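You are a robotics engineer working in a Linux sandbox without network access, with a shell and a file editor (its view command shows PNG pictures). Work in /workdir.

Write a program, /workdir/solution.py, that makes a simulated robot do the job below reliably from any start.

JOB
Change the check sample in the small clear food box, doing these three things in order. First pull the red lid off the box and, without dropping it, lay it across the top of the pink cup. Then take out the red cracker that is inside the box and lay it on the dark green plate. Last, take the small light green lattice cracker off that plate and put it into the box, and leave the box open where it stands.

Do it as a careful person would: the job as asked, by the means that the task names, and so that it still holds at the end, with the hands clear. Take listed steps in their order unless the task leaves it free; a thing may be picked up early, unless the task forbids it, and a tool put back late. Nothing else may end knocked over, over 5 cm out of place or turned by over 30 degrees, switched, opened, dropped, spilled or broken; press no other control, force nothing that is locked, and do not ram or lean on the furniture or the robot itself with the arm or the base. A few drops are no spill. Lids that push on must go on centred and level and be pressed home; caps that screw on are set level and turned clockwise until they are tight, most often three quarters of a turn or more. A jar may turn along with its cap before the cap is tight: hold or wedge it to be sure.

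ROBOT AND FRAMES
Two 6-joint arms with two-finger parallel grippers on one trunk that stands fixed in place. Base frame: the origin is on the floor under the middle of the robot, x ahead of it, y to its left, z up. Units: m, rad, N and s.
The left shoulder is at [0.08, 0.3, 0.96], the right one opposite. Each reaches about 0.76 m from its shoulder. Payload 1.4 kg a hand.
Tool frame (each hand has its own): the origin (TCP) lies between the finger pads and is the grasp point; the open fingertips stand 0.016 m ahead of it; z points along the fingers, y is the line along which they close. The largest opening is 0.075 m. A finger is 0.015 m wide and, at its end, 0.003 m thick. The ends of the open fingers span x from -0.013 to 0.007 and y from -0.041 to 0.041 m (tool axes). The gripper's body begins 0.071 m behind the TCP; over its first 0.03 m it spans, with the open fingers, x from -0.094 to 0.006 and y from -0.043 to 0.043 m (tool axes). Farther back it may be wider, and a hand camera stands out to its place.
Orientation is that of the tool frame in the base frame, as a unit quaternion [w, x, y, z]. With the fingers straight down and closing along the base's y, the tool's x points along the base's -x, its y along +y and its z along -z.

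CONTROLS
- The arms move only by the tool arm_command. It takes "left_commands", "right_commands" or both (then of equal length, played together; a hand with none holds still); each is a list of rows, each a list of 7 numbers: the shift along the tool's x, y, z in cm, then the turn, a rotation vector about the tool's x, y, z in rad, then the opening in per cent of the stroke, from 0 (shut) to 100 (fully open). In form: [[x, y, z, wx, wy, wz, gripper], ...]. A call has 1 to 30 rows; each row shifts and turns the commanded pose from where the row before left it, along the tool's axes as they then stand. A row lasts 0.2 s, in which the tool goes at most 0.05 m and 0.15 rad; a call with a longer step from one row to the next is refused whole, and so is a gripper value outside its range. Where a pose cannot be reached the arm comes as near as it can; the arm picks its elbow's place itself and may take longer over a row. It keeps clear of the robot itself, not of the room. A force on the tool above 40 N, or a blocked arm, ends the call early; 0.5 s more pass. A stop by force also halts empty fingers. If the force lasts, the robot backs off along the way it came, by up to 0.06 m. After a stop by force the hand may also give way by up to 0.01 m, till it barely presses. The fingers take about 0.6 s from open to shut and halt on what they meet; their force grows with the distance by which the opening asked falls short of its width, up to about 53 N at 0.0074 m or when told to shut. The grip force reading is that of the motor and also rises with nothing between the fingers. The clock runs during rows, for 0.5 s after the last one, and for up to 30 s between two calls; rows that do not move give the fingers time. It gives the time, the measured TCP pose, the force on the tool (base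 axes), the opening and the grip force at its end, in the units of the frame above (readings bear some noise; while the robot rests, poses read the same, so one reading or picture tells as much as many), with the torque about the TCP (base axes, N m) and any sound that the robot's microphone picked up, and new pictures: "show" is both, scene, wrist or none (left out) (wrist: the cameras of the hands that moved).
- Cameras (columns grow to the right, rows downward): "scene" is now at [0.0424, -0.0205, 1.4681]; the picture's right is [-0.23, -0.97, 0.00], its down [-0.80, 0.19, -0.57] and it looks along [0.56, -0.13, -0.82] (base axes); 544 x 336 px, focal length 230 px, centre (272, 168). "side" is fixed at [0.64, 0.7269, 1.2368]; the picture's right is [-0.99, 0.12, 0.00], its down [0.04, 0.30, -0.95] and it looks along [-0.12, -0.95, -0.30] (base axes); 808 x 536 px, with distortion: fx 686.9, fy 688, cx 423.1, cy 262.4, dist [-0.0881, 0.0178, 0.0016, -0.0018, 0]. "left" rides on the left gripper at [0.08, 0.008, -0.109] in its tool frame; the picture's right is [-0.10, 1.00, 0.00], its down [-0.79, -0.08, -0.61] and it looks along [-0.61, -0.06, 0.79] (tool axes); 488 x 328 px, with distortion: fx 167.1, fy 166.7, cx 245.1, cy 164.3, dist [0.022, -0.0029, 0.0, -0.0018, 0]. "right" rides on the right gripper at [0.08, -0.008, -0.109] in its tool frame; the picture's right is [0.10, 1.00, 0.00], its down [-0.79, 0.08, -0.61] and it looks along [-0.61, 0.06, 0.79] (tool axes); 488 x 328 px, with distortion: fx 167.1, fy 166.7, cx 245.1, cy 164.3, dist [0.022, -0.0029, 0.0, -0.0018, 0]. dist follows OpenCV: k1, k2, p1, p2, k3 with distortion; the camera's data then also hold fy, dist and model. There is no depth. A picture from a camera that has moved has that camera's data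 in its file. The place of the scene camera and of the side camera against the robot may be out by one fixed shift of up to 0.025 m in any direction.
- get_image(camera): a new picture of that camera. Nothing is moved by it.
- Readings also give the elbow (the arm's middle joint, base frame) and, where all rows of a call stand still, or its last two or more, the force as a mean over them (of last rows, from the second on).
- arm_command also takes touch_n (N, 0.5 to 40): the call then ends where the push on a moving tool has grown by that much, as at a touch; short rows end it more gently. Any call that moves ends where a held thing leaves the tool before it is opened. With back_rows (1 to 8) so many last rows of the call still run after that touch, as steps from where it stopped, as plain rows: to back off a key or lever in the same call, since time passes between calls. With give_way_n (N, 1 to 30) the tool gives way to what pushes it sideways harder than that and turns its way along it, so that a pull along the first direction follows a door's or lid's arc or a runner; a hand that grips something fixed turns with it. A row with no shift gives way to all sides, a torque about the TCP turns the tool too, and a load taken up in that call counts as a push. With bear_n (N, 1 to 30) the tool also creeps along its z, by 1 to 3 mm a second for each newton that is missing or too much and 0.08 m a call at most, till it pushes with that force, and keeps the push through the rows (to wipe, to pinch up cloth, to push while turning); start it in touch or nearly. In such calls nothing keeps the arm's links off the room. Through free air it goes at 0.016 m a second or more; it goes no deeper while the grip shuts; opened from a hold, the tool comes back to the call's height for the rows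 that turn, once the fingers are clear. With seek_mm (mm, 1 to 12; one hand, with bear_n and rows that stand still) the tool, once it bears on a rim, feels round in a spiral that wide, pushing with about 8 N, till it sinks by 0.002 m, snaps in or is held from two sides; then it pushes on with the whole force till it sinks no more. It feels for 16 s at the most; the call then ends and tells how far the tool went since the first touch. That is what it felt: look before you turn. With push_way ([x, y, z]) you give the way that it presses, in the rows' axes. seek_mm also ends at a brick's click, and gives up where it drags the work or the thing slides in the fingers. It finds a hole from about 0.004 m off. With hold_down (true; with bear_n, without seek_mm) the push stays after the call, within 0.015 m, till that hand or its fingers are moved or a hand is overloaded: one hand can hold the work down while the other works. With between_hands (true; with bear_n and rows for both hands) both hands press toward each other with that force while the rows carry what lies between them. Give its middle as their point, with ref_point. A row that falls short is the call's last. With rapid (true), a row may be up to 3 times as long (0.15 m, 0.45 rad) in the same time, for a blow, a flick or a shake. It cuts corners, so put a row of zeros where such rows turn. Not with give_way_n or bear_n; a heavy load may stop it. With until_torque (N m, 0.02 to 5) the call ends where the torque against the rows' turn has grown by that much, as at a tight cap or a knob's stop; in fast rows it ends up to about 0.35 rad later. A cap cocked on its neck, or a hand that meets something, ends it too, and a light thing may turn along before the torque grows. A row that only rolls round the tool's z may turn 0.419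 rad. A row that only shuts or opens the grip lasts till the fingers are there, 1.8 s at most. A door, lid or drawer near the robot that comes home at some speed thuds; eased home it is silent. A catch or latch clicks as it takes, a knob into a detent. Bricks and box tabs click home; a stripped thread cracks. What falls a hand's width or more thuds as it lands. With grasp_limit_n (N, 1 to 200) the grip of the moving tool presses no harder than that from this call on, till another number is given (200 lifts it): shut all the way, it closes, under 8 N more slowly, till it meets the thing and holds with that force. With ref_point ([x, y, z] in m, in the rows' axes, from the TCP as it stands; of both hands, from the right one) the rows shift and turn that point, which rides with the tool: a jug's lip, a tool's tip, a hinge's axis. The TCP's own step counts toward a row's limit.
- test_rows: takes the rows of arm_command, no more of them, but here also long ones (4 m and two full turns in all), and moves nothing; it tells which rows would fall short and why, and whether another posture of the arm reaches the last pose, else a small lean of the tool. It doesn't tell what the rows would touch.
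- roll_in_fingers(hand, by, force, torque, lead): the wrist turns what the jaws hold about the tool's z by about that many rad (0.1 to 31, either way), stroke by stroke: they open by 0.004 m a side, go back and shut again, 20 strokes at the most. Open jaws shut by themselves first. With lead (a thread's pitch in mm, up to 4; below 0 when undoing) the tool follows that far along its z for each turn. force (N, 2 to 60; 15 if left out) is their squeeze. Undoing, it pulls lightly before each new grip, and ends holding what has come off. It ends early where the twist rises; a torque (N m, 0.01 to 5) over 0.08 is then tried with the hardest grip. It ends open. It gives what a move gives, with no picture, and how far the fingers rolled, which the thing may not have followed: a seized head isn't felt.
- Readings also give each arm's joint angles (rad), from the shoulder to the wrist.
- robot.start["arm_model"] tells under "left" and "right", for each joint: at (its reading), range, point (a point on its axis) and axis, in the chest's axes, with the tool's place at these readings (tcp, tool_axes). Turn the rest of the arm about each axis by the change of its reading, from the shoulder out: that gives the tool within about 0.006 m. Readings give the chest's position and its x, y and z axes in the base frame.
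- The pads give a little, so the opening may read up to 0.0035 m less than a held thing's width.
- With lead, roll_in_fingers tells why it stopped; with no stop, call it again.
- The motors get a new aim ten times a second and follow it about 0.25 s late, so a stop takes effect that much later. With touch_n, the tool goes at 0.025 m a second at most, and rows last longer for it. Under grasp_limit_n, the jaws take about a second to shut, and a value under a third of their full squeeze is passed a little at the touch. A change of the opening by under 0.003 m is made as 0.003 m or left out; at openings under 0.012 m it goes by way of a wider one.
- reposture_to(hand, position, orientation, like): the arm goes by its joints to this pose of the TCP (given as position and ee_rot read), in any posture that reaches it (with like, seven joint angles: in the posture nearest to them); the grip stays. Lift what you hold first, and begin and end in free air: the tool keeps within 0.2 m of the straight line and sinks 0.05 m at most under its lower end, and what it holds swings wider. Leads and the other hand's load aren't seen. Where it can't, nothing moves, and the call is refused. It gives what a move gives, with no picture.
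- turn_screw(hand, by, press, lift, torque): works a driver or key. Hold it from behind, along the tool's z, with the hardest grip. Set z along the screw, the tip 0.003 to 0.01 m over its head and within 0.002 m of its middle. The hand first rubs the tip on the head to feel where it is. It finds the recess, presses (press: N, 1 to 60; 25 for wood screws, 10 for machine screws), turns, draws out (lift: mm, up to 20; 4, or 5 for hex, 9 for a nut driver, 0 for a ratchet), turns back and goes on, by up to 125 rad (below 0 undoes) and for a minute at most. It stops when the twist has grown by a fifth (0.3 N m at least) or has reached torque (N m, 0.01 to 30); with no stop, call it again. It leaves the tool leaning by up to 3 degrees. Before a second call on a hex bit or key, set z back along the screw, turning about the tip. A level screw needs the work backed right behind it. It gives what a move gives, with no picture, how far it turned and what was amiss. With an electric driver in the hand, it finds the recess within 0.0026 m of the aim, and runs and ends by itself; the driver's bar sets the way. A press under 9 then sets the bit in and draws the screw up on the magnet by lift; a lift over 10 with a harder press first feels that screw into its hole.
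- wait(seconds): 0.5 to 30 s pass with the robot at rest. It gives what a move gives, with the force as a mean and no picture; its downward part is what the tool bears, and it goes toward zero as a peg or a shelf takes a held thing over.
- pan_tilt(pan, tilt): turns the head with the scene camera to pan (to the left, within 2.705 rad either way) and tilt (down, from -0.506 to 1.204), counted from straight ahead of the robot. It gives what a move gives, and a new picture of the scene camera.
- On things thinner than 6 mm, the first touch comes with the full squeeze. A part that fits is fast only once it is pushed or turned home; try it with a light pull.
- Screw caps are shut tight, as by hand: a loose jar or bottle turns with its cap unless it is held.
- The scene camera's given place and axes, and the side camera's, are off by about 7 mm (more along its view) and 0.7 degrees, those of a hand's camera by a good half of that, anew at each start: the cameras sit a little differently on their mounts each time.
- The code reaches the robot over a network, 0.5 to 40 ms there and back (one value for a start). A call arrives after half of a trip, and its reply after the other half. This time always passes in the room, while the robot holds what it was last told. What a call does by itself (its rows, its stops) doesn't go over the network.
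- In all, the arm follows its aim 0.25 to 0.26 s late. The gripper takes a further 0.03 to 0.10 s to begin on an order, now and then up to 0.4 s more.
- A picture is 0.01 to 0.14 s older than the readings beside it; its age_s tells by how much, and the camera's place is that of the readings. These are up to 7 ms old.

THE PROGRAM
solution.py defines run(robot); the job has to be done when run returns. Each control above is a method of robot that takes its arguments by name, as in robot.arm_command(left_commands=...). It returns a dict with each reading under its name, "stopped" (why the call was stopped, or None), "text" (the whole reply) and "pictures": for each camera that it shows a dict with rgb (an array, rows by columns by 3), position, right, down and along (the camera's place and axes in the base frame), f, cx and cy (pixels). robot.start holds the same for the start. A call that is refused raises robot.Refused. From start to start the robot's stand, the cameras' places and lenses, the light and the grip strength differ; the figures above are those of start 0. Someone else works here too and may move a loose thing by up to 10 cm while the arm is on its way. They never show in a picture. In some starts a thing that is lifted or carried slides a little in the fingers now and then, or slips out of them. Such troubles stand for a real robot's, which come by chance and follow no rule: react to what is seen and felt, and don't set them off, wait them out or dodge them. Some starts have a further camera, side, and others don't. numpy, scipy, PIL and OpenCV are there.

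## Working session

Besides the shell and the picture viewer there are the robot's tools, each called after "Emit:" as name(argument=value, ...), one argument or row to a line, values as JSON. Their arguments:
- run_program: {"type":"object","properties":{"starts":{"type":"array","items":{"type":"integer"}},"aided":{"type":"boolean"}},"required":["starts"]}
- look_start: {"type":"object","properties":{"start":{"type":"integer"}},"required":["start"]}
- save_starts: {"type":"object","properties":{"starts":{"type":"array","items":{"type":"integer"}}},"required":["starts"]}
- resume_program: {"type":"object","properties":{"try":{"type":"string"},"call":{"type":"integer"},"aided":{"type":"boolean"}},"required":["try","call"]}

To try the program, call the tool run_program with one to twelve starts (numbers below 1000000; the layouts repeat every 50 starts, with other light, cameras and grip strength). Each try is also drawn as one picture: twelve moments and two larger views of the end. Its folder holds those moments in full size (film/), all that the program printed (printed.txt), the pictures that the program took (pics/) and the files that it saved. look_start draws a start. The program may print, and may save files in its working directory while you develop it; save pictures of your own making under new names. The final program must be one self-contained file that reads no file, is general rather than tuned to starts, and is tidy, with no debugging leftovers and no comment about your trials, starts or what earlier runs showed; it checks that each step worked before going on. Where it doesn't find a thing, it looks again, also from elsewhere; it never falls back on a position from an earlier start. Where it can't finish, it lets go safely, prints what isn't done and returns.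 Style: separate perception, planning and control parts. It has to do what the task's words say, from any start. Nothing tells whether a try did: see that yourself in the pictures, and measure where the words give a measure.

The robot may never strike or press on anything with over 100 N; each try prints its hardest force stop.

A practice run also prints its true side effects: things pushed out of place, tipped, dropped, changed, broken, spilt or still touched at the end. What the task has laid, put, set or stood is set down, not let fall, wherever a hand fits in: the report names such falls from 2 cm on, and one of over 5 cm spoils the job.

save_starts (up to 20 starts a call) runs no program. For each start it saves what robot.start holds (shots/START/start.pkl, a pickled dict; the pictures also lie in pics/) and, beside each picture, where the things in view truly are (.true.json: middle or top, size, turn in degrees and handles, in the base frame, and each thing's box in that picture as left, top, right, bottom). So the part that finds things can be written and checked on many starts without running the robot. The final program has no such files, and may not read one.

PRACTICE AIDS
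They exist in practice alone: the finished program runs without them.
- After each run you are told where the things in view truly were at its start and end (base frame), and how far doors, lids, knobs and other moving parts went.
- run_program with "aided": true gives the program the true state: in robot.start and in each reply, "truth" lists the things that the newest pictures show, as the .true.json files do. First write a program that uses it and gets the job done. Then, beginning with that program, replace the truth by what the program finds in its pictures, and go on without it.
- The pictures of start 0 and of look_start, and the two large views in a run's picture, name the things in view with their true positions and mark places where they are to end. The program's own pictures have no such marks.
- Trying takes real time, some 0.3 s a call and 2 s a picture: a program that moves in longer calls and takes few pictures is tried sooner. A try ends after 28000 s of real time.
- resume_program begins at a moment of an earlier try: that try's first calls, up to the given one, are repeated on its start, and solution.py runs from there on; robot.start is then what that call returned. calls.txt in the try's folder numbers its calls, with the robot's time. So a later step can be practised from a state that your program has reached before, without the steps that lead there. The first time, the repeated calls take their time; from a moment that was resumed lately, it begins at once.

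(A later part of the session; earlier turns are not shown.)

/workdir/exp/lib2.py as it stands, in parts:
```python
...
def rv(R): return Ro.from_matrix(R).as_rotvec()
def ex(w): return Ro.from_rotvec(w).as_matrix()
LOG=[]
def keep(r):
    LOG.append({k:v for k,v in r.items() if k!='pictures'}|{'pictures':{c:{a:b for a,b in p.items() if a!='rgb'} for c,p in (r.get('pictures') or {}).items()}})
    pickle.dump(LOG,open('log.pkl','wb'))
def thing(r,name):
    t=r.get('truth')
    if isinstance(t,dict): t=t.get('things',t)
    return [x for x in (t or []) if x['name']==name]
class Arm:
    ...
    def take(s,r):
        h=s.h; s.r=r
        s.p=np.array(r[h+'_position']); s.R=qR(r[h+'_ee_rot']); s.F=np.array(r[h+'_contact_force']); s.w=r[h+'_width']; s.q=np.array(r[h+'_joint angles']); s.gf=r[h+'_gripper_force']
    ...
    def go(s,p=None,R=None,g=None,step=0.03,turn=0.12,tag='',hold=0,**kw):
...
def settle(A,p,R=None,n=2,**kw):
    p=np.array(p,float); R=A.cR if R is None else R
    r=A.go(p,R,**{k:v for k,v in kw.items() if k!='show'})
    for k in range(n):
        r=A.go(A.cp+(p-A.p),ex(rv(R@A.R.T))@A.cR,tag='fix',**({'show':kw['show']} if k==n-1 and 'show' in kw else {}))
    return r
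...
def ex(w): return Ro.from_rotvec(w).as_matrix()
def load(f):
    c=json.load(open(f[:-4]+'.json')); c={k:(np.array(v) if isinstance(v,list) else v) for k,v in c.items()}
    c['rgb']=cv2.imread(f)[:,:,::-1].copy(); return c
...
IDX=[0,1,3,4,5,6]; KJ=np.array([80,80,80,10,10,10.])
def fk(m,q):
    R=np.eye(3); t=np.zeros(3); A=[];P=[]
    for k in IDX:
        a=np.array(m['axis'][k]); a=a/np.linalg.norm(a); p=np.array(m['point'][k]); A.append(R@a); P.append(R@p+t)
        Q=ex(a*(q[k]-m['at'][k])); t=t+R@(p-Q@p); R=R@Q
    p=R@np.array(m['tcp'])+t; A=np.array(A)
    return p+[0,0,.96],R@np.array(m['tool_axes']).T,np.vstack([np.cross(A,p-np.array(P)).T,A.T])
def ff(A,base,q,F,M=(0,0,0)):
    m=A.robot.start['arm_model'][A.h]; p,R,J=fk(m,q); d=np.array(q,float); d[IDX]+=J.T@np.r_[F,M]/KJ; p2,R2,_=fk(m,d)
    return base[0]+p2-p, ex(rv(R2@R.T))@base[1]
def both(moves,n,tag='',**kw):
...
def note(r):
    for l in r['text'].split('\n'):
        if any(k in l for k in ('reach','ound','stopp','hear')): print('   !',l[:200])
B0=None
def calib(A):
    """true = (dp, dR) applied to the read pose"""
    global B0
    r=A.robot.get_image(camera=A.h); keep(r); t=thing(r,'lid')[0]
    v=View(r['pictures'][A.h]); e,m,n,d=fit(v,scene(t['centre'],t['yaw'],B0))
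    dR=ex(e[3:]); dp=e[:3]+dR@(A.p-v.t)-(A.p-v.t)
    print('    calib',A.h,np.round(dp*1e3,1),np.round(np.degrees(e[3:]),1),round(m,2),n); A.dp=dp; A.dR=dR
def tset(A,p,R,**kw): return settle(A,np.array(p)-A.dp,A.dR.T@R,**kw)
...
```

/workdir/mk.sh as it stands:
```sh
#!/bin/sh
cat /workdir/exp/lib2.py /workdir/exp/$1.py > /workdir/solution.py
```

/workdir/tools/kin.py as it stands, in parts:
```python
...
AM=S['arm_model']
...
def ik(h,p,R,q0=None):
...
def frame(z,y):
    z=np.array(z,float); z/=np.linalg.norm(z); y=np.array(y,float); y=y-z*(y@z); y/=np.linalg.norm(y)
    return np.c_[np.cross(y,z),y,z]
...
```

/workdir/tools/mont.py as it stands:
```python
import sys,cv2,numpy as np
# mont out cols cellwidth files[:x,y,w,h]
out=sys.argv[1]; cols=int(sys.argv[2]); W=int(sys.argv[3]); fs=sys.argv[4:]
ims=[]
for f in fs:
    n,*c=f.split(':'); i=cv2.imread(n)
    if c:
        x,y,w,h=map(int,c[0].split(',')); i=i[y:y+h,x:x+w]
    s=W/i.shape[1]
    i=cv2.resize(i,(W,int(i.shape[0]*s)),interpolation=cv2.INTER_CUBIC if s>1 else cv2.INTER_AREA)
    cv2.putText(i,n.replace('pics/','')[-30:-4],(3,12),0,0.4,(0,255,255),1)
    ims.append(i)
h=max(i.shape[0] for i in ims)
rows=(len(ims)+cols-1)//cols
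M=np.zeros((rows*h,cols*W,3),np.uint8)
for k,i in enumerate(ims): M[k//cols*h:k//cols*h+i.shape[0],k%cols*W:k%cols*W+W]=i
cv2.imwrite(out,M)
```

View /workdir/view/a.png

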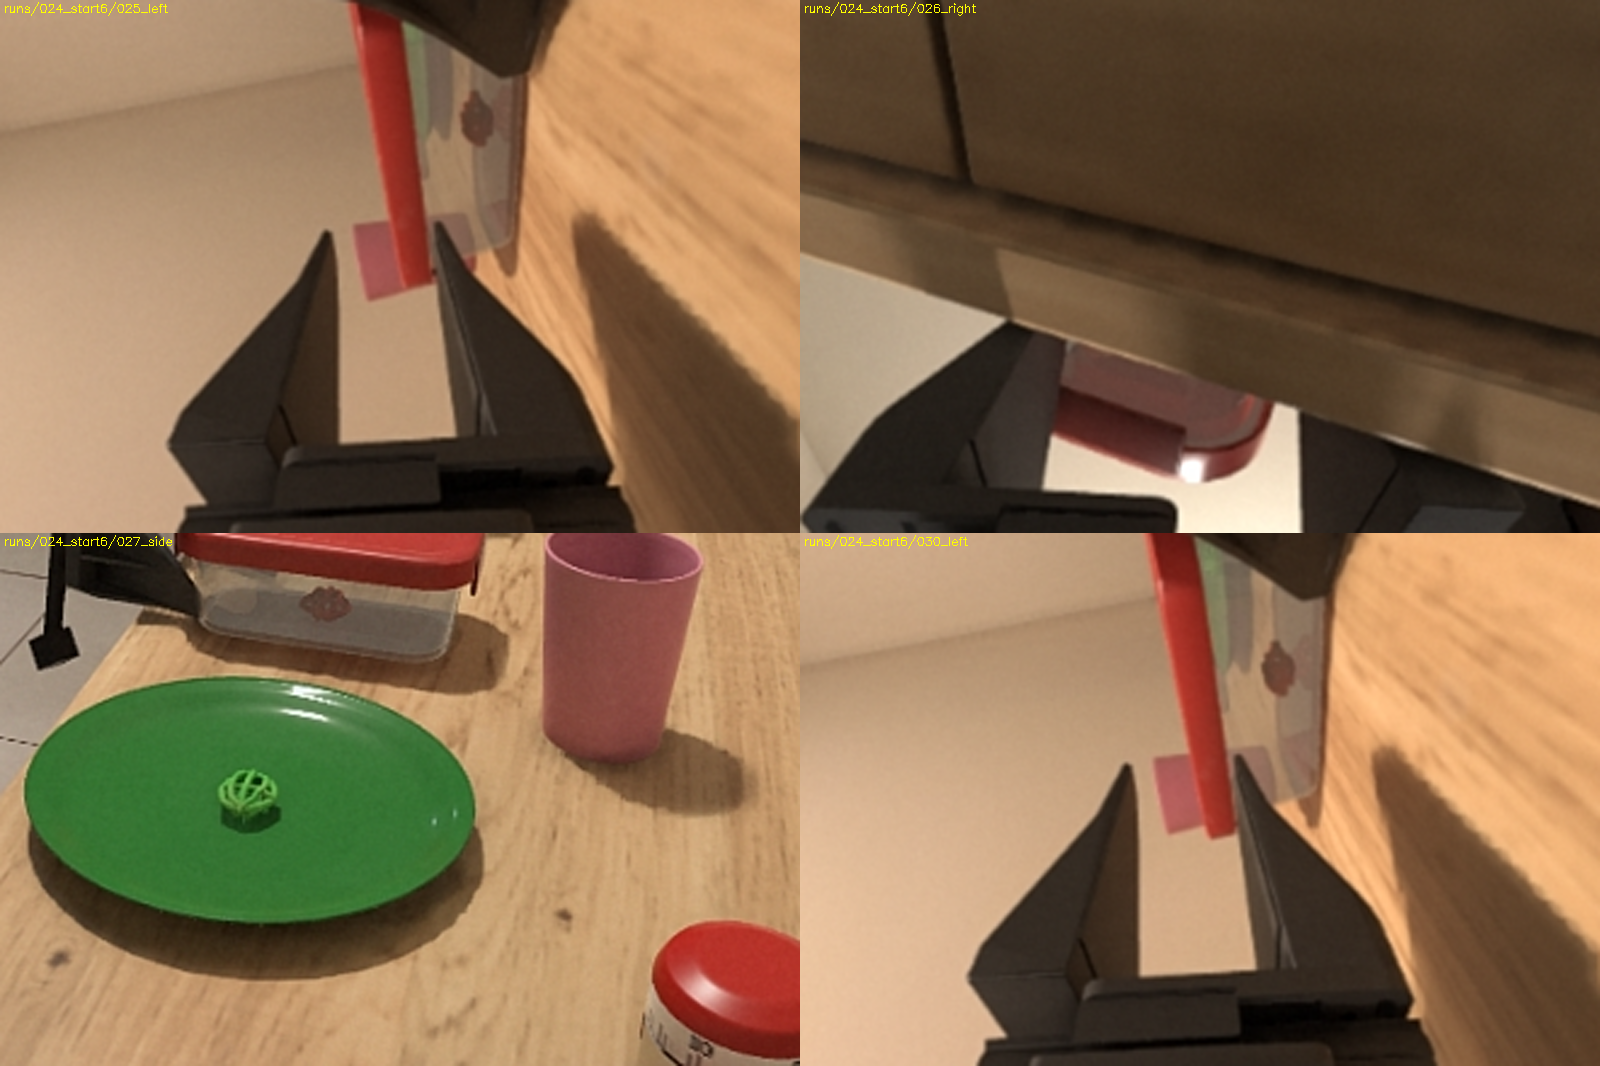

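```bash
cd /workdir && cat tools/kin.py
```

```text
import numpy as np,pickle
from scipy.spatial.transform import Rotation as Ro
from scipy.optimize import least_squares
S=pickle.load(open('/workdir/shots/0/start.pkl','rb'))
AM=S['arm_model']
def fk(h,q,full=False):
    m=AM[h]; R=np.eye(3); t=np.zeros(3); pts=[]
    for k in range(7):
        a=np.array(m['axis'][k]); p=np.array(m['point'][k])
        pts.append(R@p+t+[0,0,0.96])
        if not a.any(): continue
        Q=Ro.from_rotvec(a/np.linalg.norm(a)*(q[k]-m['at'][k])).as_matrix()
        t=t+R@(p-Q@p); R=R@Q
    out=R@np.array(m['tcp'])+t+[0,0,0.96], R@np.array(m['tool_axes']).T
    return out+(pts,) if full else out
def ik(h,p,R,q0=None):
    m=AM[h]; idx=[0,1,3,4,5,6]; rg=np.array(m['range'])[idx]
    def ex(x):
        q=np.zeros(7); q[idx]=x; return q
    def f(x):
        a,b=fk(h,ex(x)); return np.r_[a-p,0.2*Ro.from_matrix(b@R.T).as_rotvec()]
    x0=np.array(m['at'] if q0 is None else q0)[idx]
    r=least_squares(f,np.clip(x0,rg[:,0]+1e-3,rg[:,1]-1e-3),bounds=(rg[:,0],rg[:,1]))
    return ex(r.x),np.linalg.norm(r.fun),np.minimum(r.x-rg[:,0],rg[:,1]-r.x).min()
def frame(z,y):
    z=np.array(z,float); z/=np.linalg.norm(z); y=np.array(y,float); y=y-z*(y@z); y/=np.linalg.norm(y)
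    return np.c_[np.cross(y,z),y,z]
IDX=[0,1,3,4,5,6]
def jac(h,q):
    p,R=fk(h,q); J=np.zeros((6,6))
    for c,k in enumerate(IDX):
        d=np.array(q,float); d[k]+=1e-5; a,b=fk(h,d)
        J[:,c]=np.r_[a-p,Ro.from_matrix(b@R.T).as_rotvec()]/1e-5
    return J
def qR(q): return Ro.from_quat([q[1],q[2],q[3],q[0]]).as_matrix()
```

```bash
cd /workdir && cat > /tmp/ik1.py <<'EOF'
import sys; sys.path.insert(0,'tools')
from kin import *
np.set_printoptions(precision=2,suppress=True,linewidth=200)
print(AM['right']['range'])
def aim(yaw,tilt):
    a=np.radians(yaw); t=np.radians(tilt); return np.array([np.cos(a)*np.cos(t),np.sin(a)*np.cos(t),-np.sin(t)]),np.array([-np.sin(a),np.cos(a),0])
for b in [(0.5,0.03),(0.45,0.13),(0.5,0.08),(0.4,0.08),(0.45,0.03)]:
  for sh in (0,-0.04):
    for yaw in (-21,):
      for t in (15,25,35,45):
        z,y=aim(yaw,t); R=frame(z,-y); p=np.array([b[0]+sh-0.048,b[1]+0.006,0.815])-0.016*z
        best=None
        for q0 in ([1,.8,0,1.6,1.2,2.6,-1.5],[1,.8,0,1.6,1.2,2.6,1.5]):
            q,e,m=ik('right',p,R,q0)
            if best is None or e<best[1]: best=(q,e,m)
        print(b,sh,yaw,t,best[0],round(best[1],4),round(best[2],2))
EOF
python3 /tmp/ik1.py
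```

```text
[[-2.58309, 3.01942], [-1.53589, 2.05949], [0.0, 0.0], [0.03491, 3.05433], [-1.53589, 1.53589], [0.03491, 3.10669], [-2.05949, 2.05949]]
(0.5, 0.03) 0 -21 15 [ 1.08  1.12  0.    1.53  0.05  2.85 -2.03] 0.0 0.03
(0.5, 0.03) 0 -21 25 [ 1.07  1.05  0.    1.49  0.32  2.69 -1.88] 0.0 0.18
(0.5, 0.03) 0 -21 35 [ 1.05  0.99  0.    1.46  0.48  2.51 -1.84] 0.0 0.22
(0.5, 0.03) 0 -21 45 [ 1.02  0.94  0.    1.42  0.6   2.34 -1.83] 0.0 0.23
(0.5, 0.03) -0.04 -21 15 [ 1.16  1.11  0.    1.53  0.33  2.88 -1.75] 0.0 0.23
(0.5, 0.03) -0.04 -21 25 [ 1.15  1.03  0.    1.53  0.47  2.7  -1.7 ] 0.0 0.36
(0.5, 0.03) -0.04 -21 35 [ 1.13  0.95  0.    1.53  0.55  2.53 -1.7 ] 0.0 0.36
(0.5, 0.03) -0.04 -21 45 [ 1.09  0.89  0.    1.51  0.63  2.35 -1.72] 0.0 0.33
(0.45, 0.13) 0 -21 15 [ 1.25  1.7   0.    0.24  1.29  2.88 -1.47] 0.0043 0.21
(0.45, 0.13) 0 -21 25 [ 1.24  1.64  0.    0.24  1.34  2.7  -1.48] 0.0005 0.19
(0.45, 0.13) 0 -21 35 [ 1.23  1.45  0.    0.5   1.23  2.53 -1.53] 0.0 0.31
(0.45, 0.13) 0 -21 45 [ 1.2   1.36  0.    0.55  1.22  2.36 -1.58] 0.0 0.32
(0.45, 0.13) -0.04 -21 15 [ 1.32  1.7   0.    0.24  1.49  2.86 -1.26] 0.0076 0.04
(0.45, 0.13) -0.04 -21 25 [ 1.32  1.64  0.    0.24  1.49  2.69 -1.31] 0.0004 0.04
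(0.45, 0.13) -0.04 -21 35 [ 1.3   1.4   0.    0.61  1.27  2.52 -1.41] 0.0 0.27
(0.45, 0.13) -0.04 -21 45 [ 1.27  1.29  0.    0.71  1.21  2.35 -1.48] 0.0 0.33
(0.5, 0.08) 0 -21 15 [ 1.12  1.29  0.    1.13  0.44  2.87 -1.87] 0.0 0.19
(0.5, 0.08) 0 -21 25 [ 1.12  1.23  0.    1.09  0.64  2.7  -1.77] 0.0 0.28
(0.5, 0.08) 0 -21 35 [ 1.1   1.17  0.    1.07  0.75  2.52 -1.75] 0.0 0.31
(0.5, 0.08) 0 -21 45 [ 1.07  1.13  0.    1.03  0.85  2.35 -1.76] 0.0 0.3
(0.5, 0.08) -0.04 -21 15 [ 1.2   1.29  0.    1.1   0.73  2.88 -1.59] 0.0 0.23
(0.5, 0.08) -0.04 -21 25 [ 1.19  1.21  0.    1.13  0.77  2.71 -1.6 ] 0.0 0.4
(0.5, 0.08) -0.04 -21 35 [ 1.17  1.13  0.    1.15  0.81  2.53 -1.63] 0.0 0.43
(0.5, 0.08) -0.04 -21 45 [ 1.14  1.07  0.    1.15  0.86  2.35 -1.66] 0.0 0.4
(0.4, 0.08) 0 -21 15 [ 1.32  1.37  0.    0.97  1.21  2.86 -1.15] 0.0 0.25
(0.4, 0.08) 0 -21 25 [ 1.31  1.21  0.    1.14  1.02  2.69 -1.32] 0.0 0.41
(0.4, 0.08) 0 -21 35 [ 1.29  1.1   0.    1.22  0.95  2.53 -1.42] 0.0 0.58
(0.4, 0.08) 0 -21 45 [ 1.26  1.01  0.    1.26  0.92  2.35 -1.49] 0.0 0.57
(0.4, 0.08) -0.04 -21 15 [ 1.4   1.42  0.    0.88  1.47  2.81 -0.91] 0.0 0.06
(0.4, 0.08) -0.04 -21 25 [ 1.39  1.23  0.    1.11  1.19  2.67 -1.14] 0.0 0.35
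(0.4, 0.08) -0.04 -21 35 [ 1.37  1.1   0.    1.23  1.05  2.51 -1.28] 0.0 0.48
(0.4, 0.08) -0.04 -21 45 [ 1.34  1.    0.    1.3   0.99  2.35 -1.38] 0.0 0.55
(0.45, 0.03) 0 -21 15 [ 1.18  1.11  0.    1.52  0.42  2.88 -1.67] 0.0 0.23
(0.45, 0.03) 0 -21 25 [ 1.17  1.02  0.    1.53  0.51  2.7  -1.65] 0.0 0.4
(0.45, 0.03) 0 -21 35 [ 1.15  0.94  0.    1.54  0.58  2.53 -1.67] 0.0 0.39
(0.45, 0.03) 0 -21 45 [ 1.12  0.88  0.    1.53  0.64  2.35 -1.7 ] 0.0 0.36
(0.45, 0.03) -0.04 -21 15 [ 1.27  1.14  0.    1.45  0.77  2.87 -1.34] 0.0 0.23
(0.45, 0.03) -0.04 -21 25 [ 1.26  1.02  0.    1.53  0.7   2.7  -1.45] 0.0 0.4
(0.45, 0.03) -0.04 -21 35 [ 1.24  0.93  0.    1.58  0.68  2.53 -1.52] 0.0 0.54
(0.45, 0.03) -0.04 -21 45 [ 1.2   0.85  0.    1.59  0.7   2.36 -1.58] 0.0 0.48
```

```bash
cd /workdir && cat >> exp/lib2.py <<'EOF'
def ik(m,p,R,q0):
    rg=np.array(m['range'])[IDX]
    def full(x):
        q=np.zeros(7); q[IDX]=x; return q
    def f(x):
        a,b,_=fk(m,full(x)); return np.r_[a-p,0.2*rv(b@R.T)]
    r=least_squares(f,np.clip(np.array(q0)[IDX],rg[:,0]+1e-3,rg[:,1]-1e-3),bounds=(rg[:,0],rg[:,1]))
    return full(r.x),np.linalg.norm(r.fun)
def repost(A,p,R,q0):
    q,e=ik(A.robot.start['arm_model'][A.h],p,R,q0); x,y,z,w=Ro.from_matrix(R).as_quat()
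    r=A.robot.reposture_to(hand=A.h,position=[float(v) for v in p],orientation=[float(v) for v in (w,x,y,z)],like=[float(v) for v in q])
    A.take(r); keep(r); A.cp=np.array(p,float); A.cR=R.copy(); print(f"[{len(LOG)}] {A.h} repost t={r['time_s']} got {A.p} d {np.round((A.p-p)*1e3,1)} q {A.q} want {q}"); note(r)
def lidpose(robot,cam='left'):
    r=robot.get_image(camera=cam); keep(r)
    for n in ('lid',):
        for t in thing(r,n): print('    ',n[-3:],t['centre'],t['yaw'],t['tilt'],t['foot_top_z'])
    t=thing(r,'lid'); return np.array(t[0]['centre']) if t else None
EOF
cat > exp/e21.py <<'EOF'
def run(robot):
    global B0
    L=Arm(robot,'left'); Rr=Arm(robot,'right')
    b=np.array(thing(robot.start,'lid')[0]['centre']); B0=b[:2].copy(); b[2]=0.8
    S=frame((0.1,-1,-.07),(0,0,-1))
    L.go(b+[-0.01,0.2,0.11],frame((0,-1,-1),(0,0,-1)),g=45)
    settle(L,b+[-0.02,0.15,0.08],S,n=1); calib(L)
    beta=21; s=0.012
    Bp=np.array([-0.073+s,-0.014-s,0]); Ap=np.array([Bp[0]+(0.052+s)*np.tan(np.radians(beta)),0.038,0])
    z,y=aim(-beta,43); O=frame(z,-y); h=aim(-beta,0)[0]
    p=b+(Ap+Bp)/2-0.016*z+[0,0,0.012]
    Rr.go([0.38,-0.25,0.97])
    repost(Rr,p-0.05*h+[0,0,0.12],O,[1,.9,0,1.5,.6,2.4,-1.7]); calib(Rr)
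    tset(Rr,p-0.045*h+[0,0,0.04],O,n=1); calib(Rr)
    tset(Rr,p-0.045*h+[0,0,0.004],O,n=1); calib(Rr); lidpose(robot); lidpose(robot,'side')
EOF
./mk.sh e21
```

```text
(no output)
```

Emit:
run_program(
  starts=[6],
  aided=true,
)

```text
start 6: the program ran to its end; ended at 11 s after 15 calls; force stops 0; side effects: none; picture: runs/025_start6/film.png
truly, at the start (base frame, m): food box middle [0.5, 0.03, 0.83], turned 0.0 degrees; cracker middle [0.5, 0.03, 0.812], turned -90.0 degrees; side plate middle [0.51, -0.18, 0.81], turned -90.0 degrees; cracker middle [0.51, -0.18, 0.814], turned -90.0 degrees; marker pen middle [0.63, -0.351, 0.808], turned -90.0 degrees; lid middle [0.5, 0.03, 0.859], turned 0.0 degrees; marker cap middle [0.682, -0.351, 0.809], turned -90.0 degrees; top right chest drawer middle [0.554, -0.194, 0.644], slid to 0.0 (shut 0.0, open 0.343); top left chest drawer middle [0.554, 0.194, 0.644], slid to 0.0 (shut 0.0, open 0.343); dial middle [0.71, -0.3, 0.848], turned to 0.0 degrees (shut 0.0, open 355.0); kitchen timer middle [0.71, -0.3, 0.817], turned -90.0 degrees; plastic cup middle [0.66, -0.05, 0.85], turned -90.0 degrees; tumbler middle [0.78, 0.33, 0.846], turned -90.0 degrees; dish cloth middle [0.582, 0.638, 0.801], its own corners [[0.478, 0.747, 0.801], [0.472, 0.54, 0.801], [0.681, 0.533, 0.801], [0.686, 0.74, 0.802]], 100% lying open
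truly, at the end (base frame, m): food box middle [0.5, 0.03, 0.83], turned 0.0 degrees; cracker middle [0.5, 0.03, 0.812], turned -90.0 degrees; side plate middle [0.51, -0.18, 0.81], turned -90.0 degrees; cracker middle [0.51, -0.18, 0.814], turned -90.0 degrees; lid middle [0.5, 0.03, 0.859], turned 0.0 degrees; top left chest drawer middle [0.554, 0.194, 0.644], slid to 0.0 (shut 0.0, open 0.343); plastic cup middle [0.66, -0.05, 0.85], turned -90.0 degrees; tumbler middle [0.78, 0.33, 0.846], turned -90.0 degrees; top right chest drawer middle [0.554, -0.194, 0.644], slid to 0.0 (shut 0.0, open 0.343)
truly, parts that move: top right chest drawer slides from 0 (shut) to 343 (open) mm: 0 at the start, 0 to 0 on the way, 0 at the end; top left chest drawer slides from 0 (shut) to 343 (open) mm: 0 at the start, 0 to 0 on the way, 0 at the end; dial turns from 0 (shut) to 355 (open) degrees: 0 at the start, 0 to 0 on the way, 0 at the end
[1] left  t=1.9 cmd [0.49 0.23 0.91] got [0.489  0.2302 0.9121] d(mm) [-1.   0.2  2.1] rot [ 0.5 -0.3 -0. ] F [-1.3 -0.7  0.5] w 0.0335 gf 0.0 stop None
[2] left  t=4.1 cmd [0.48 0.18 0.88] got [0.478  0.1818 0.8735] d(mm) [-2.   1.8 -6.5] rot [0.4 0.9 0.2] F [ 6.5  3.7 -4. ] w 0.0335 gf 0.0 stop None
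[3] left fix t=4.9 cmd [0.482  0.1782 0.8865] got [0.4792 0.1789 0.8779] d(mm) [-2.8  0.7 -8.6] rot [ 0.6  1.3 -0. ] F [ 4.7  3.5 -4. ] w 0.0335 gf 0.0 stop None
    calib left [-7.   6.  -8.7] [ 2.4 -3.7 -0.6] 0.18 110
[5] right  t=6.2 cmd [ 0.38 -0.25  0.97] got [ 0.3795 -0.2515  0.9641] d(mm) [-0.5 -1.5 -5.9] rot [-0.   0.9 -0. ] F [-2.   0.1 -2.6] w 0.075 gf 0.1 stop None
[6] right repost t=7.6 got [0.3906 0.0582 0.9457] d [-3.1  0.1  2.8] q [ 1.14   0.75   0.     1.265  1.047  2.379 -1.665] want [ 1.135   0.7647  0.      1.2559  1.0466  2.3886 -1.6723]
    calib right [  4.3  -7.9 -15.1] [-1.8  2.9  0.3] 0.12 249
[8] right  t=8.8 cmd [0.394  0.0642 0.878 ] got [0.3939 0.0659 0.8836] d(mm) [-0.1  1.7  5.6] rot [1.  0.5 0.1] F [-0.2  1.6  1.6] w 0.075 gf 0.1 stop None
[9] right fix t=9.5 cmd [0.3942 0.0625 0.8724] got [0.3938 0.0633 0.875 ] d(mm) [-0.4  0.8  2.6] rot [ 0.6  0.4 -0. ] F [-0.8 -3.3  0.1] w 0.075 gf 0.1 stop None
    calib right [  8.1 -10.6 -15.4] [-1.8  3.   0.1] 0.11 199
[11] right  t=10.6 cmd [0.3902 0.0669 0.8423] got [0.393  0.0666 0.849 ] d(mm) [ 2.8 -0.3  6.7] rot [ 0.3 -0.3 -0.1] F [-0.4 -3.1  2.1] w 0.075 gf 0.0 stop None
[12] right fix t=11.3 cmd [0.3874 0.0672 0.8356] got [0.3897 0.0681 0.8425] d(mm) [2.3 0.9 6.9] rot [ 0.5 -0.5 -0.2] F [ 0.5 -1.1  2.1] w 0.075 gf 0.1 stop None
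    calib right [  5.7 -12.8 -16.4] [-2.3  2.4  0.8] 0.31 130
     lid [0.5, 0.03, 0.859] 0.0 0 [0.851, 0.868]
     lid [0.5, 0.03, 0.859] 0.0 0 [0.851, 0.868]
```

```bash
cd /workdir && R=runs/025_start6/pics; ls $R/*.png | tr '\n' ' '; python3 tools/mont.py view/a.png 2 800 $(ls $R/*_right.png | tail -3) $(ls $R/*_side.png | tail -1):300,180,420,280
```

```text
runs/025_start6/pics/000_left.png runs/025_start6/pics/000_right.png runs/025_start6/pics/000_scene.png runs/025_start6/pics/000_side.png runs/025_start6/pics/004_left.png runs/025_start6/pics/008_right.png runs/025_start6/pics/011_right.png runs/025_start6/pics/015_right.png runs/025_start6/pics/016_left.png runs/025_start6/pics/017_side.png 
```

View /workdir/view/a.png

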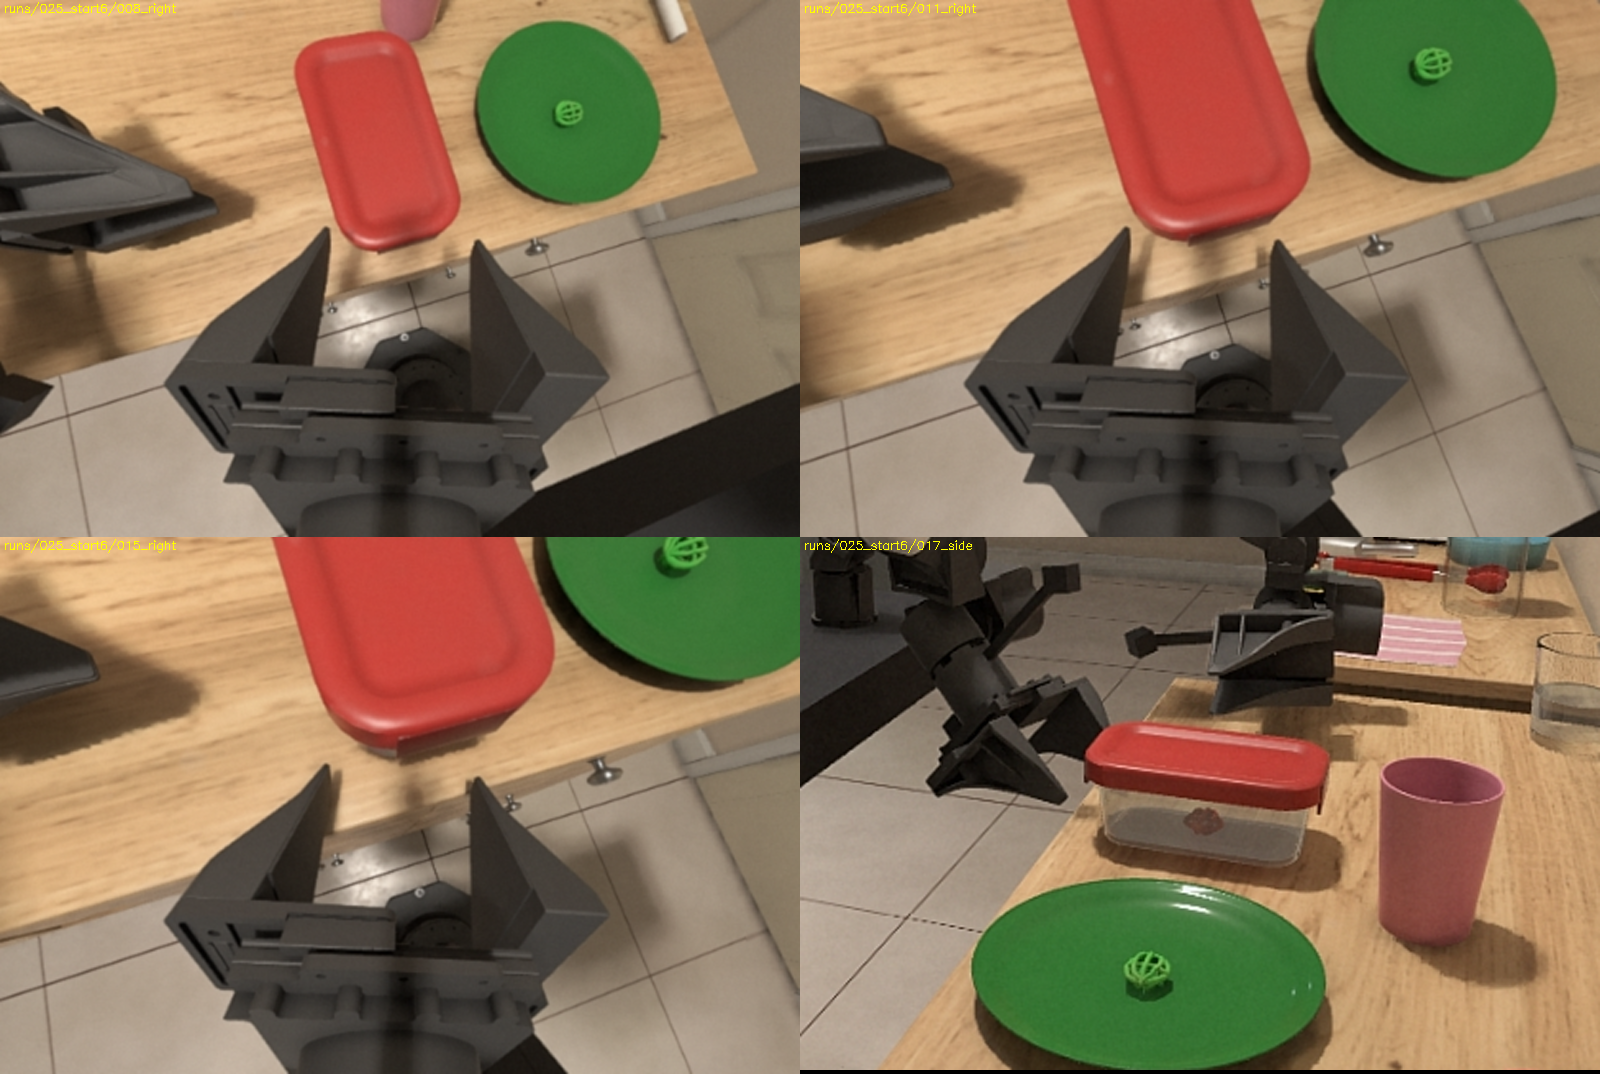

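```bash
cd /workdir && python3 tools/mont.py view/a.png 4 400 $(for s in 0 1 2 3 4 5 6 7; do echo shots/$s/pics/000_left.png:170,115,160,80 shots/$s/pics/000_right.png:170,115,160,80; done); cat shots/6/pics/000_right.json; python3 -c "
import pickle
s=pickle.load(open('shots/6/start.pkl','rb')); print(s.keys()); print({k:v for k,v in s['pictures']['right'].items() if k!='rgb'}); print(s['text'][:3000])"
```

```text
{"position": [0.3168, -0.3077, 0.9936], "right": [-0.1062, 0.9943, -0.0071], "down": [0.7841, 0.0881, 0.6143], "along": [0.6114, 0.0597, -0.789], "f": 167.1, "cx": 245.1, "cy": 164.3, "fy": 166.7, "dist": [0.022, -0.0029, 0.0, -0.0018, 0], "model": "radial", "age_s": 0.015}dict_keys(['stopped', 'text', 'time_s', 'left_position', 'left_ee_rot', 'left_contact_force', 'left_moment', 'left_width', 'left_gripper_force', 'left_joint angles', 'left_elbow', 'right_position', 'right_ee_rot', 'right_contact_force', 'right_moment', 'right_width', 'right_gripper_force', 'right_joint angles', 'right_elbow', 'chest position', 'chest axes', 'head pan, tilt', 'pictures', 'arm_model'])
{'position': array([ 0.3168, -0.3077,  0.9936]), 'right': array([-0.1062,  0.9943, -0.0071]), 'down': array([0.7841, 0.0881, 0.6143]), 'along': array([ 0.6114,  0.0597, -0.789 ]), 'f': 167.1, 'cx': 245.1, 'cy': 164.3, 'fy': 166.7, 'dist': array([ 0.022 , -0.0029,  0.    , -0.0018,  0.    ]), 'model': 'radial', 'age_s': 0.015}
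time_s: 0.0
left_position: [0.3975, 0.2999, 0.885]
left_ee_rot: [0.002, 0.005, 1.0, 0.006]
left_contact_force: [-0.1, -0.2, 0.4]
left_moment: [0.03, -0.01, 0.03]
left_width: 0.075
left_gripper_force: 0.1
left_joint angles: [0.007, 0.466, 0.0, 1.627, 1.045, 1.583, -0.003]
left_elbow: [0.1988, 0.2991, 1.1959]
right_position: [0.3978, -0.2995, 0.884]
right_ee_rot: [0.002, -0.004, 1.0, -0.003]
right_contact_force: [-0.5, -0.2, 0.3]
right_moment: [-0.01, -0.01, 0.03]
right_width: 0.075
right_gripper_force: 0.0
right_joint angles: [0.005, 0.468, 0.0, 1.628, 1.042, 1.576, -0.003]
right_elbow: [0.199, -0.299, 1.196]
chest position: [-0.0001, -0.0001, 0.96]
chest axes: [[1.0, 0.0, 0.0], [0.0, 1.0, 0.0], [0.0, 0.0, 1.0]]
head pan, tilt: [-0.051, 1.061]
```

View /workdir/view/a.png

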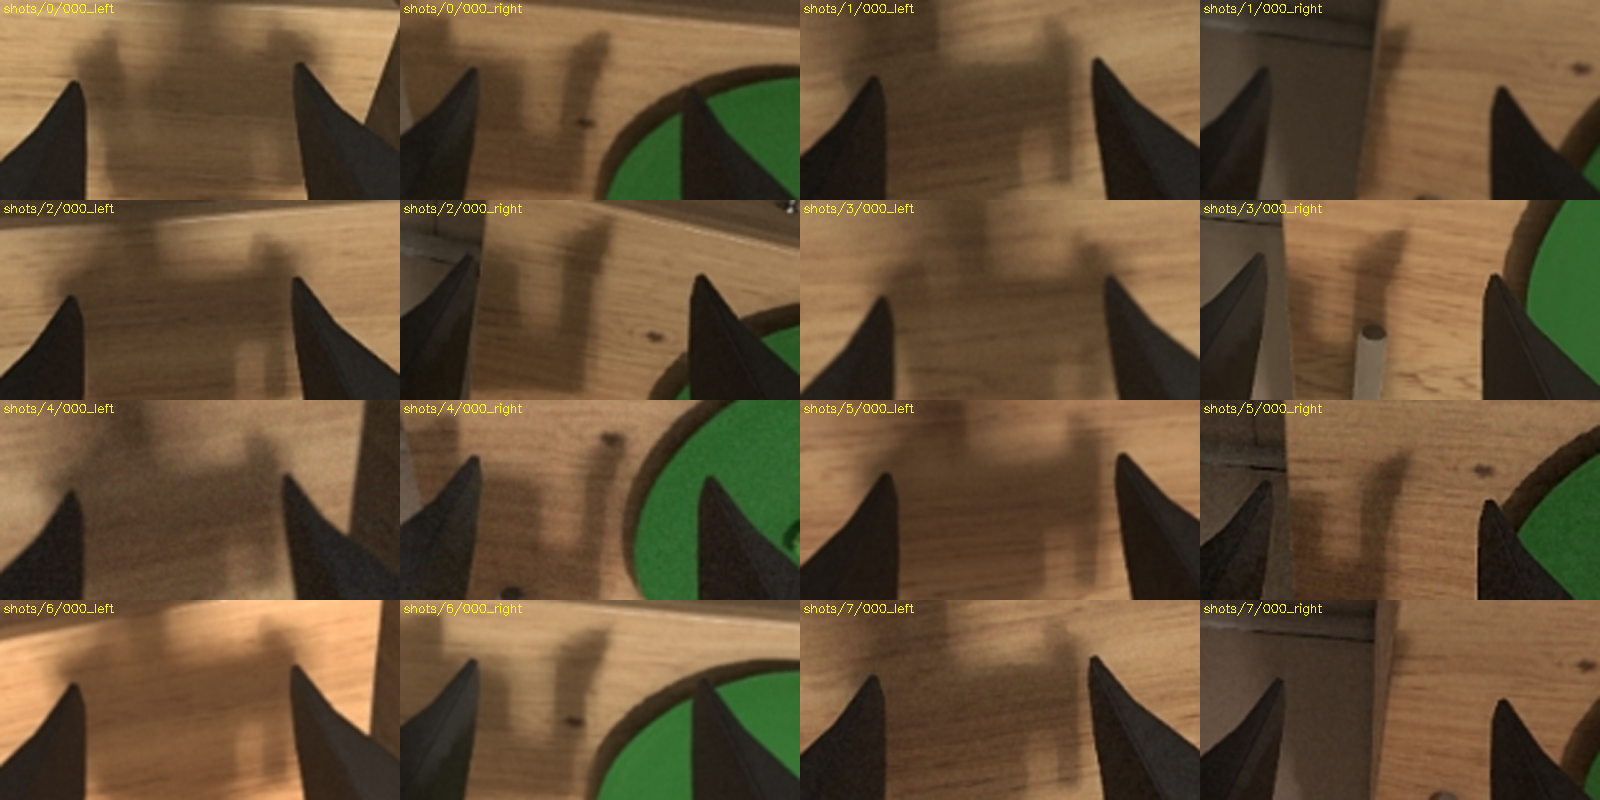

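```bash
cd /workdir && cat > exp/e22.py <<'EOF'
def run(robot):
    global B0
    L=Arm(robot,'left'); Rr=Arm(robot,'right')
    L.dp=np.array([-7,3,-8])*1e-3; L.dR=ex(np.radians([2.2,-3.7,.5]))
    Rr.dp=np.array([7,-11,-15.5])*1e-3; Rr.dR=ex(np.radians([-1.9,2.9,.3]))
    b=np.array([.5,.03,.8]); B0=b[:2].copy()
    beta=21; s=0.012
    Bp=np.array([-0.073+s,-0.014-s,0]); Ap=np.array([Bp[0]+(0.052+s)*np.tan(np.radians(beta)),0.038,0])
    z,y=aim(-beta,43); O=frame(z,-y); h=aim(-beta,0)[0]
    p=b+(Ap+Bp)/2-0.016*z+[0,0,0.012]
    print('target read',p-Rr.dp)
    for d in (0.02,0.01,0.0):
        tset(Rr,p-d*h,O,n=1,step=0.01); lidpose(robot,'right')
    lidpose(robot); lidpose(robot,'side')
    for n in (10,25,200):
        Rr.go(g=0,hold=2,grasp_limit_n=n); c=lidpose(robot,'right')
        if Rr.w<0.045: return
    b[:2]=c[:2]; S=frame((0.1,-1,-.05),(0,0,-1))
    tset(L,b+[-0.03,0.085,0.0605],S,n=2); lidpose(robot)
    tset(L,b+[-0.03,0.056,0.0605],S,n=2,step=0.005); lidpose(robot); lidpose(robot,'side')
    L.go(g=0,hold=3,grasp_limit_n=10); lidpose(robot)
    L.go(g=0,hold=3,grasp_limit_n=200); lidpose(robot); print('   R w',L.r['right_width'])
    bl=(L.cp.copy(),L.cR.copy()); br=(Rr.cp.copy(),Rr.cR.copy()); ql=L.q.copy(); qr=np.array(L.r['right_joint angles'])
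    for V in (0,4,8,12,16,20,24,28,32):
        r=both([(L,*ff(L,bl,ql,[0,0,V]),0),(Rr,*ff(Rr,br,qr,[0,0,-V-4]),0)],5,tag=f'V={V}'); lidpose(robot)
        if r['stopped'] or L.p[2]>0.9: break
    lidpose(robot,'side')
EOF
./mk.sh e22; tail -3 runs/025_start6/calls.txt
```

```text
13 11.3 s get_image
14 11.4 s get_image
15 11.4 s get_image
```

Emit:
resume_program(
  try="runs/025_start6",
  call=15,
  aided=true,
)

```text
start 6: the program ran to its end; ended at 37 s after 41 calls; force stops 0; side effects: food box was pushed out of place; food box/cap is still touched; picture: runs/026_start6/film.png
truly, at the start (base frame, m): food box middle [0.5, 0.03, 0.83], turned 0.0 degrees; cracker middle [0.5, 0.03, 0.812], turned -90.0 degrees; side plate middle [0.51, -0.18, 0.81], turned -90.0 degrees; cracker middle [0.51, -0.18, 0.814], turned -90.0 degrees; marker pen middle [0.63, -0.351, 0.808], turned -90.0 degrees; lid middle [0.5, 0.03, 0.859], turned 0.0 degrees; marker cap middle [0.682, -0.351, 0.809], turned -90.0 degrees; top right chest drawer middle [0.554, -0.194, 0.644], slid to 0.0 (shut 0.0, open 0.343); top left chest drawer middle [0.554, 0.194, 0.644], slid to 0.0 (shut 0.0, open 0.343); dial middle [0.71, -0.3, 0.848], turned to 0.0 degrees (shut 0.0, open 355.0); kitchen timer middle [0.71, -0.3, 0.817], turned -90.0 degrees; plastic cup middle [0.66, -0.05, 0.85], turned -90.0 degrees; tumbler middle [0.78, 0.33, 0.846], turned -90.0 degrees; dish cloth middle [0.582, 0.638, 0.801], its own corners [[0.478, 0.747, 0.801], [0.472, 0.54, 0.801], [0.681, 0.533, 0.801], [0.686, 0.74, 0.802]], 100% lying open
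truly, at the end (base frame, m): food box middle [0.539, 0.011, 0.881], turned 1.0 degrees; cracker middle [0.536, 0.014, 0.863], turned -89.0 degrees; side plate middle [0.51, -0.18, 0.81], turned -90.0 degrees; cracker middle [0.51, -0.18, 0.814], turned -90.0 degrees; lid middle [0.536, 0.009, 0.91], turned 1.0 degrees; plastic cup middle [0.66, -0.05, 0.85], turned -90.0 degrees; top left chest drawer middle [0.554, 0.194, 0.644], slid to 0.0 (shut 0.0, open 0.343); top right chest drawer middle [0.554, -0.194, 0.644], slid to 0.0 (shut 0.0, open 0.343); tumbler middle [0.78, 0.33, 0.846], turned -90.0 degrees; marker pen middle [0.63, -0.351, 0.808], turned -90.0 degrees; kitchen timer middle [0.71, -0.3, 0.817], turned -90.0 degrees; dial middle [0.71, -0.3, 0.848], turned to 0.0 degrees (shut 0.0, open 355.0); middle left chest drawer middle [0.554, 0.194, 0.419], slid to 0.0 (shut 0.0, open 0.343)
truly, parts that move: top right chest drawer slides from 0 (shut) to 343 (open) mm: 0 at the start, 0 to 0 on the way, 0 at the end; top left chest drawer slides from 0 (shut) to 343 (open) mm: 0 at the start, 0 to 0 on the way, 0 at the end; dial turns from 0 (shut) to 355 (open) degrees: 0 at the start, 0 to 0 on the way, 0 at the end; middle left chest drawer slides from 0 (shut) to 343 (open) mm: 0 at the start, 0 to 0 on the way, 0 at the end
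15] d(mm) [4.5 7.6 7.5] rot [-0.6 -0.9  1.1] F [-2.4  3.3  0.2] w 0.0335 gf 0.4 stop None
[24] left fix t=26.2 cmd [0.4775 0.0774 0.861 ] got [0.4845 0.0865 0.8713] d(mm) [ 7.   9.1 10.3] rot [-0.7 -1.4  1.5] F [0.3 4.4 1.5] w 0.0335 gf 0.0 stop None
     lid [0.508, 0.024, 0.859] -2.0 0 [0.851, 0.868]
     lid [0.508, 0.024, 0.859] -2.0 0 [0.851, 0.868]
[27] left  t=27.8 cmd [0.4775 0.0774 0.861 ] got [0.4809 0.0774 0.8707] d(mm) [3.4 0.  9.7] rot [-0.7 -1.   0.5] F [ 3.2 -0.4  1. ] w 0.0163 gf 15.7 stop stopped in row 1 (right hand): the held thing left the tool; the commanded pose is now the measured one
   ! stopped in row 1 (right hand): the held thing left the tool; the commanded pose is now the measured one
     lid [0.531, 0.011, 0.862] 2.0 5 [0.85, 0.875]
[29] left  t=29.1 cmd [0.4809 0.0774 0.8707] got [0.4809 0.0776 0.8706] d(mm) [ 0.   0.2 -0.1] rot [0. 0. 0.] F [ 2.3  0.  -0.2] w 0.0155 gf 57.0 stop None
     lid [0.531, 0.011, 0.862] 2.0 5 [0.85, 0.875]
   R w 0.0
[31] left V=0 t=30.6 cmd [0.4809 0.0774 0.8707] got [0.4808 0.0776 0.8706] F [ 1.6  0.3 -0.1] w 0.0155 gf 57.0 stop None
[31] right V=0 t=30.6 cmd [0.4289 0.0465 0.8168] got [0.4325 0.0482 0.8282] F [0.8 1.  3.5] w 0.0 gf 41.9 stop None
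     lid [0.531, 0.011, 0.862] 2.0 5 [0.85, 0.874]
[33] left V=4 t=32.1 cmd [0.4838 0.0771 0.8841] got [0.4816 0.0775 0.8752] F [-0.6 -0.4 -3.3] w 0.0155 gf 56.8 stop None
[33] right V=4 t=32.1 cmd [0.4194 0.0412 0.7939] got [0.4315 0.0485 0.8263] F [-0.2 -1.4  7.1] w 0.0 gf 41.6 stop None
     lid [0.532, 0.011, 0.867] 2.0 4 [0.855, 0.879]
[35] left V=8 t=33.6 cmd [0.4863 0.0769 0.8974] got [0.4839 0.0773 0.8846] F [-0.8 -0.7 -2.6] w 0.0155 gf 56.5 stop None
[35] right V=8 t=33.6 cmd [0.4088 0.0349 0.7719] got [0.4311 0.048  0.8248] F [ 0.  -3.9 10.8] w 0.0 gf 41.8 stop None
     lid [0.534, 0.011, 0.878] 2.0 4 [0.864, 0.892]
[37] left V=12 t=35.2 cmd [0.4882 0.0768 0.9108] got [0.486  0.077  0.8983] F [ 0.   0.4 -3.4] w 0.0155 gf 57.2 stop None
[37] right V=12 t=35.2 cmd [0.3972 0.0276 0.7509] got [0.431  0.0481 0.8235] F [ 1.4  1.7 13.8] w 0.0 gf 41.5 stop None
     lid [0.535, 0.01, 0.894] 1.0 5 [0.876, 0.911]
[39] left V=16 t=36.7 cmd [0.4897 0.0767 0.9242] got [0.4878 0.0771 0.9119] F [-0.3  0.2 -3.4] w 0.0155 gf 57.4 stop None
[39] right V=16 t=36.7 cmd [0.3845 0.0196 0.7309] got [0.4301 0.0483 0.8223] F [ 0.2 -1.3 18.7] w 0.0 gf 42.0 stop None
     lid [0.536, 0.009, 0.91] 1.0 7 [0.89, 0.929]
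     lid [0.536, 0.009, 0.91] 1.0 7 [0.89, 0.929]
```

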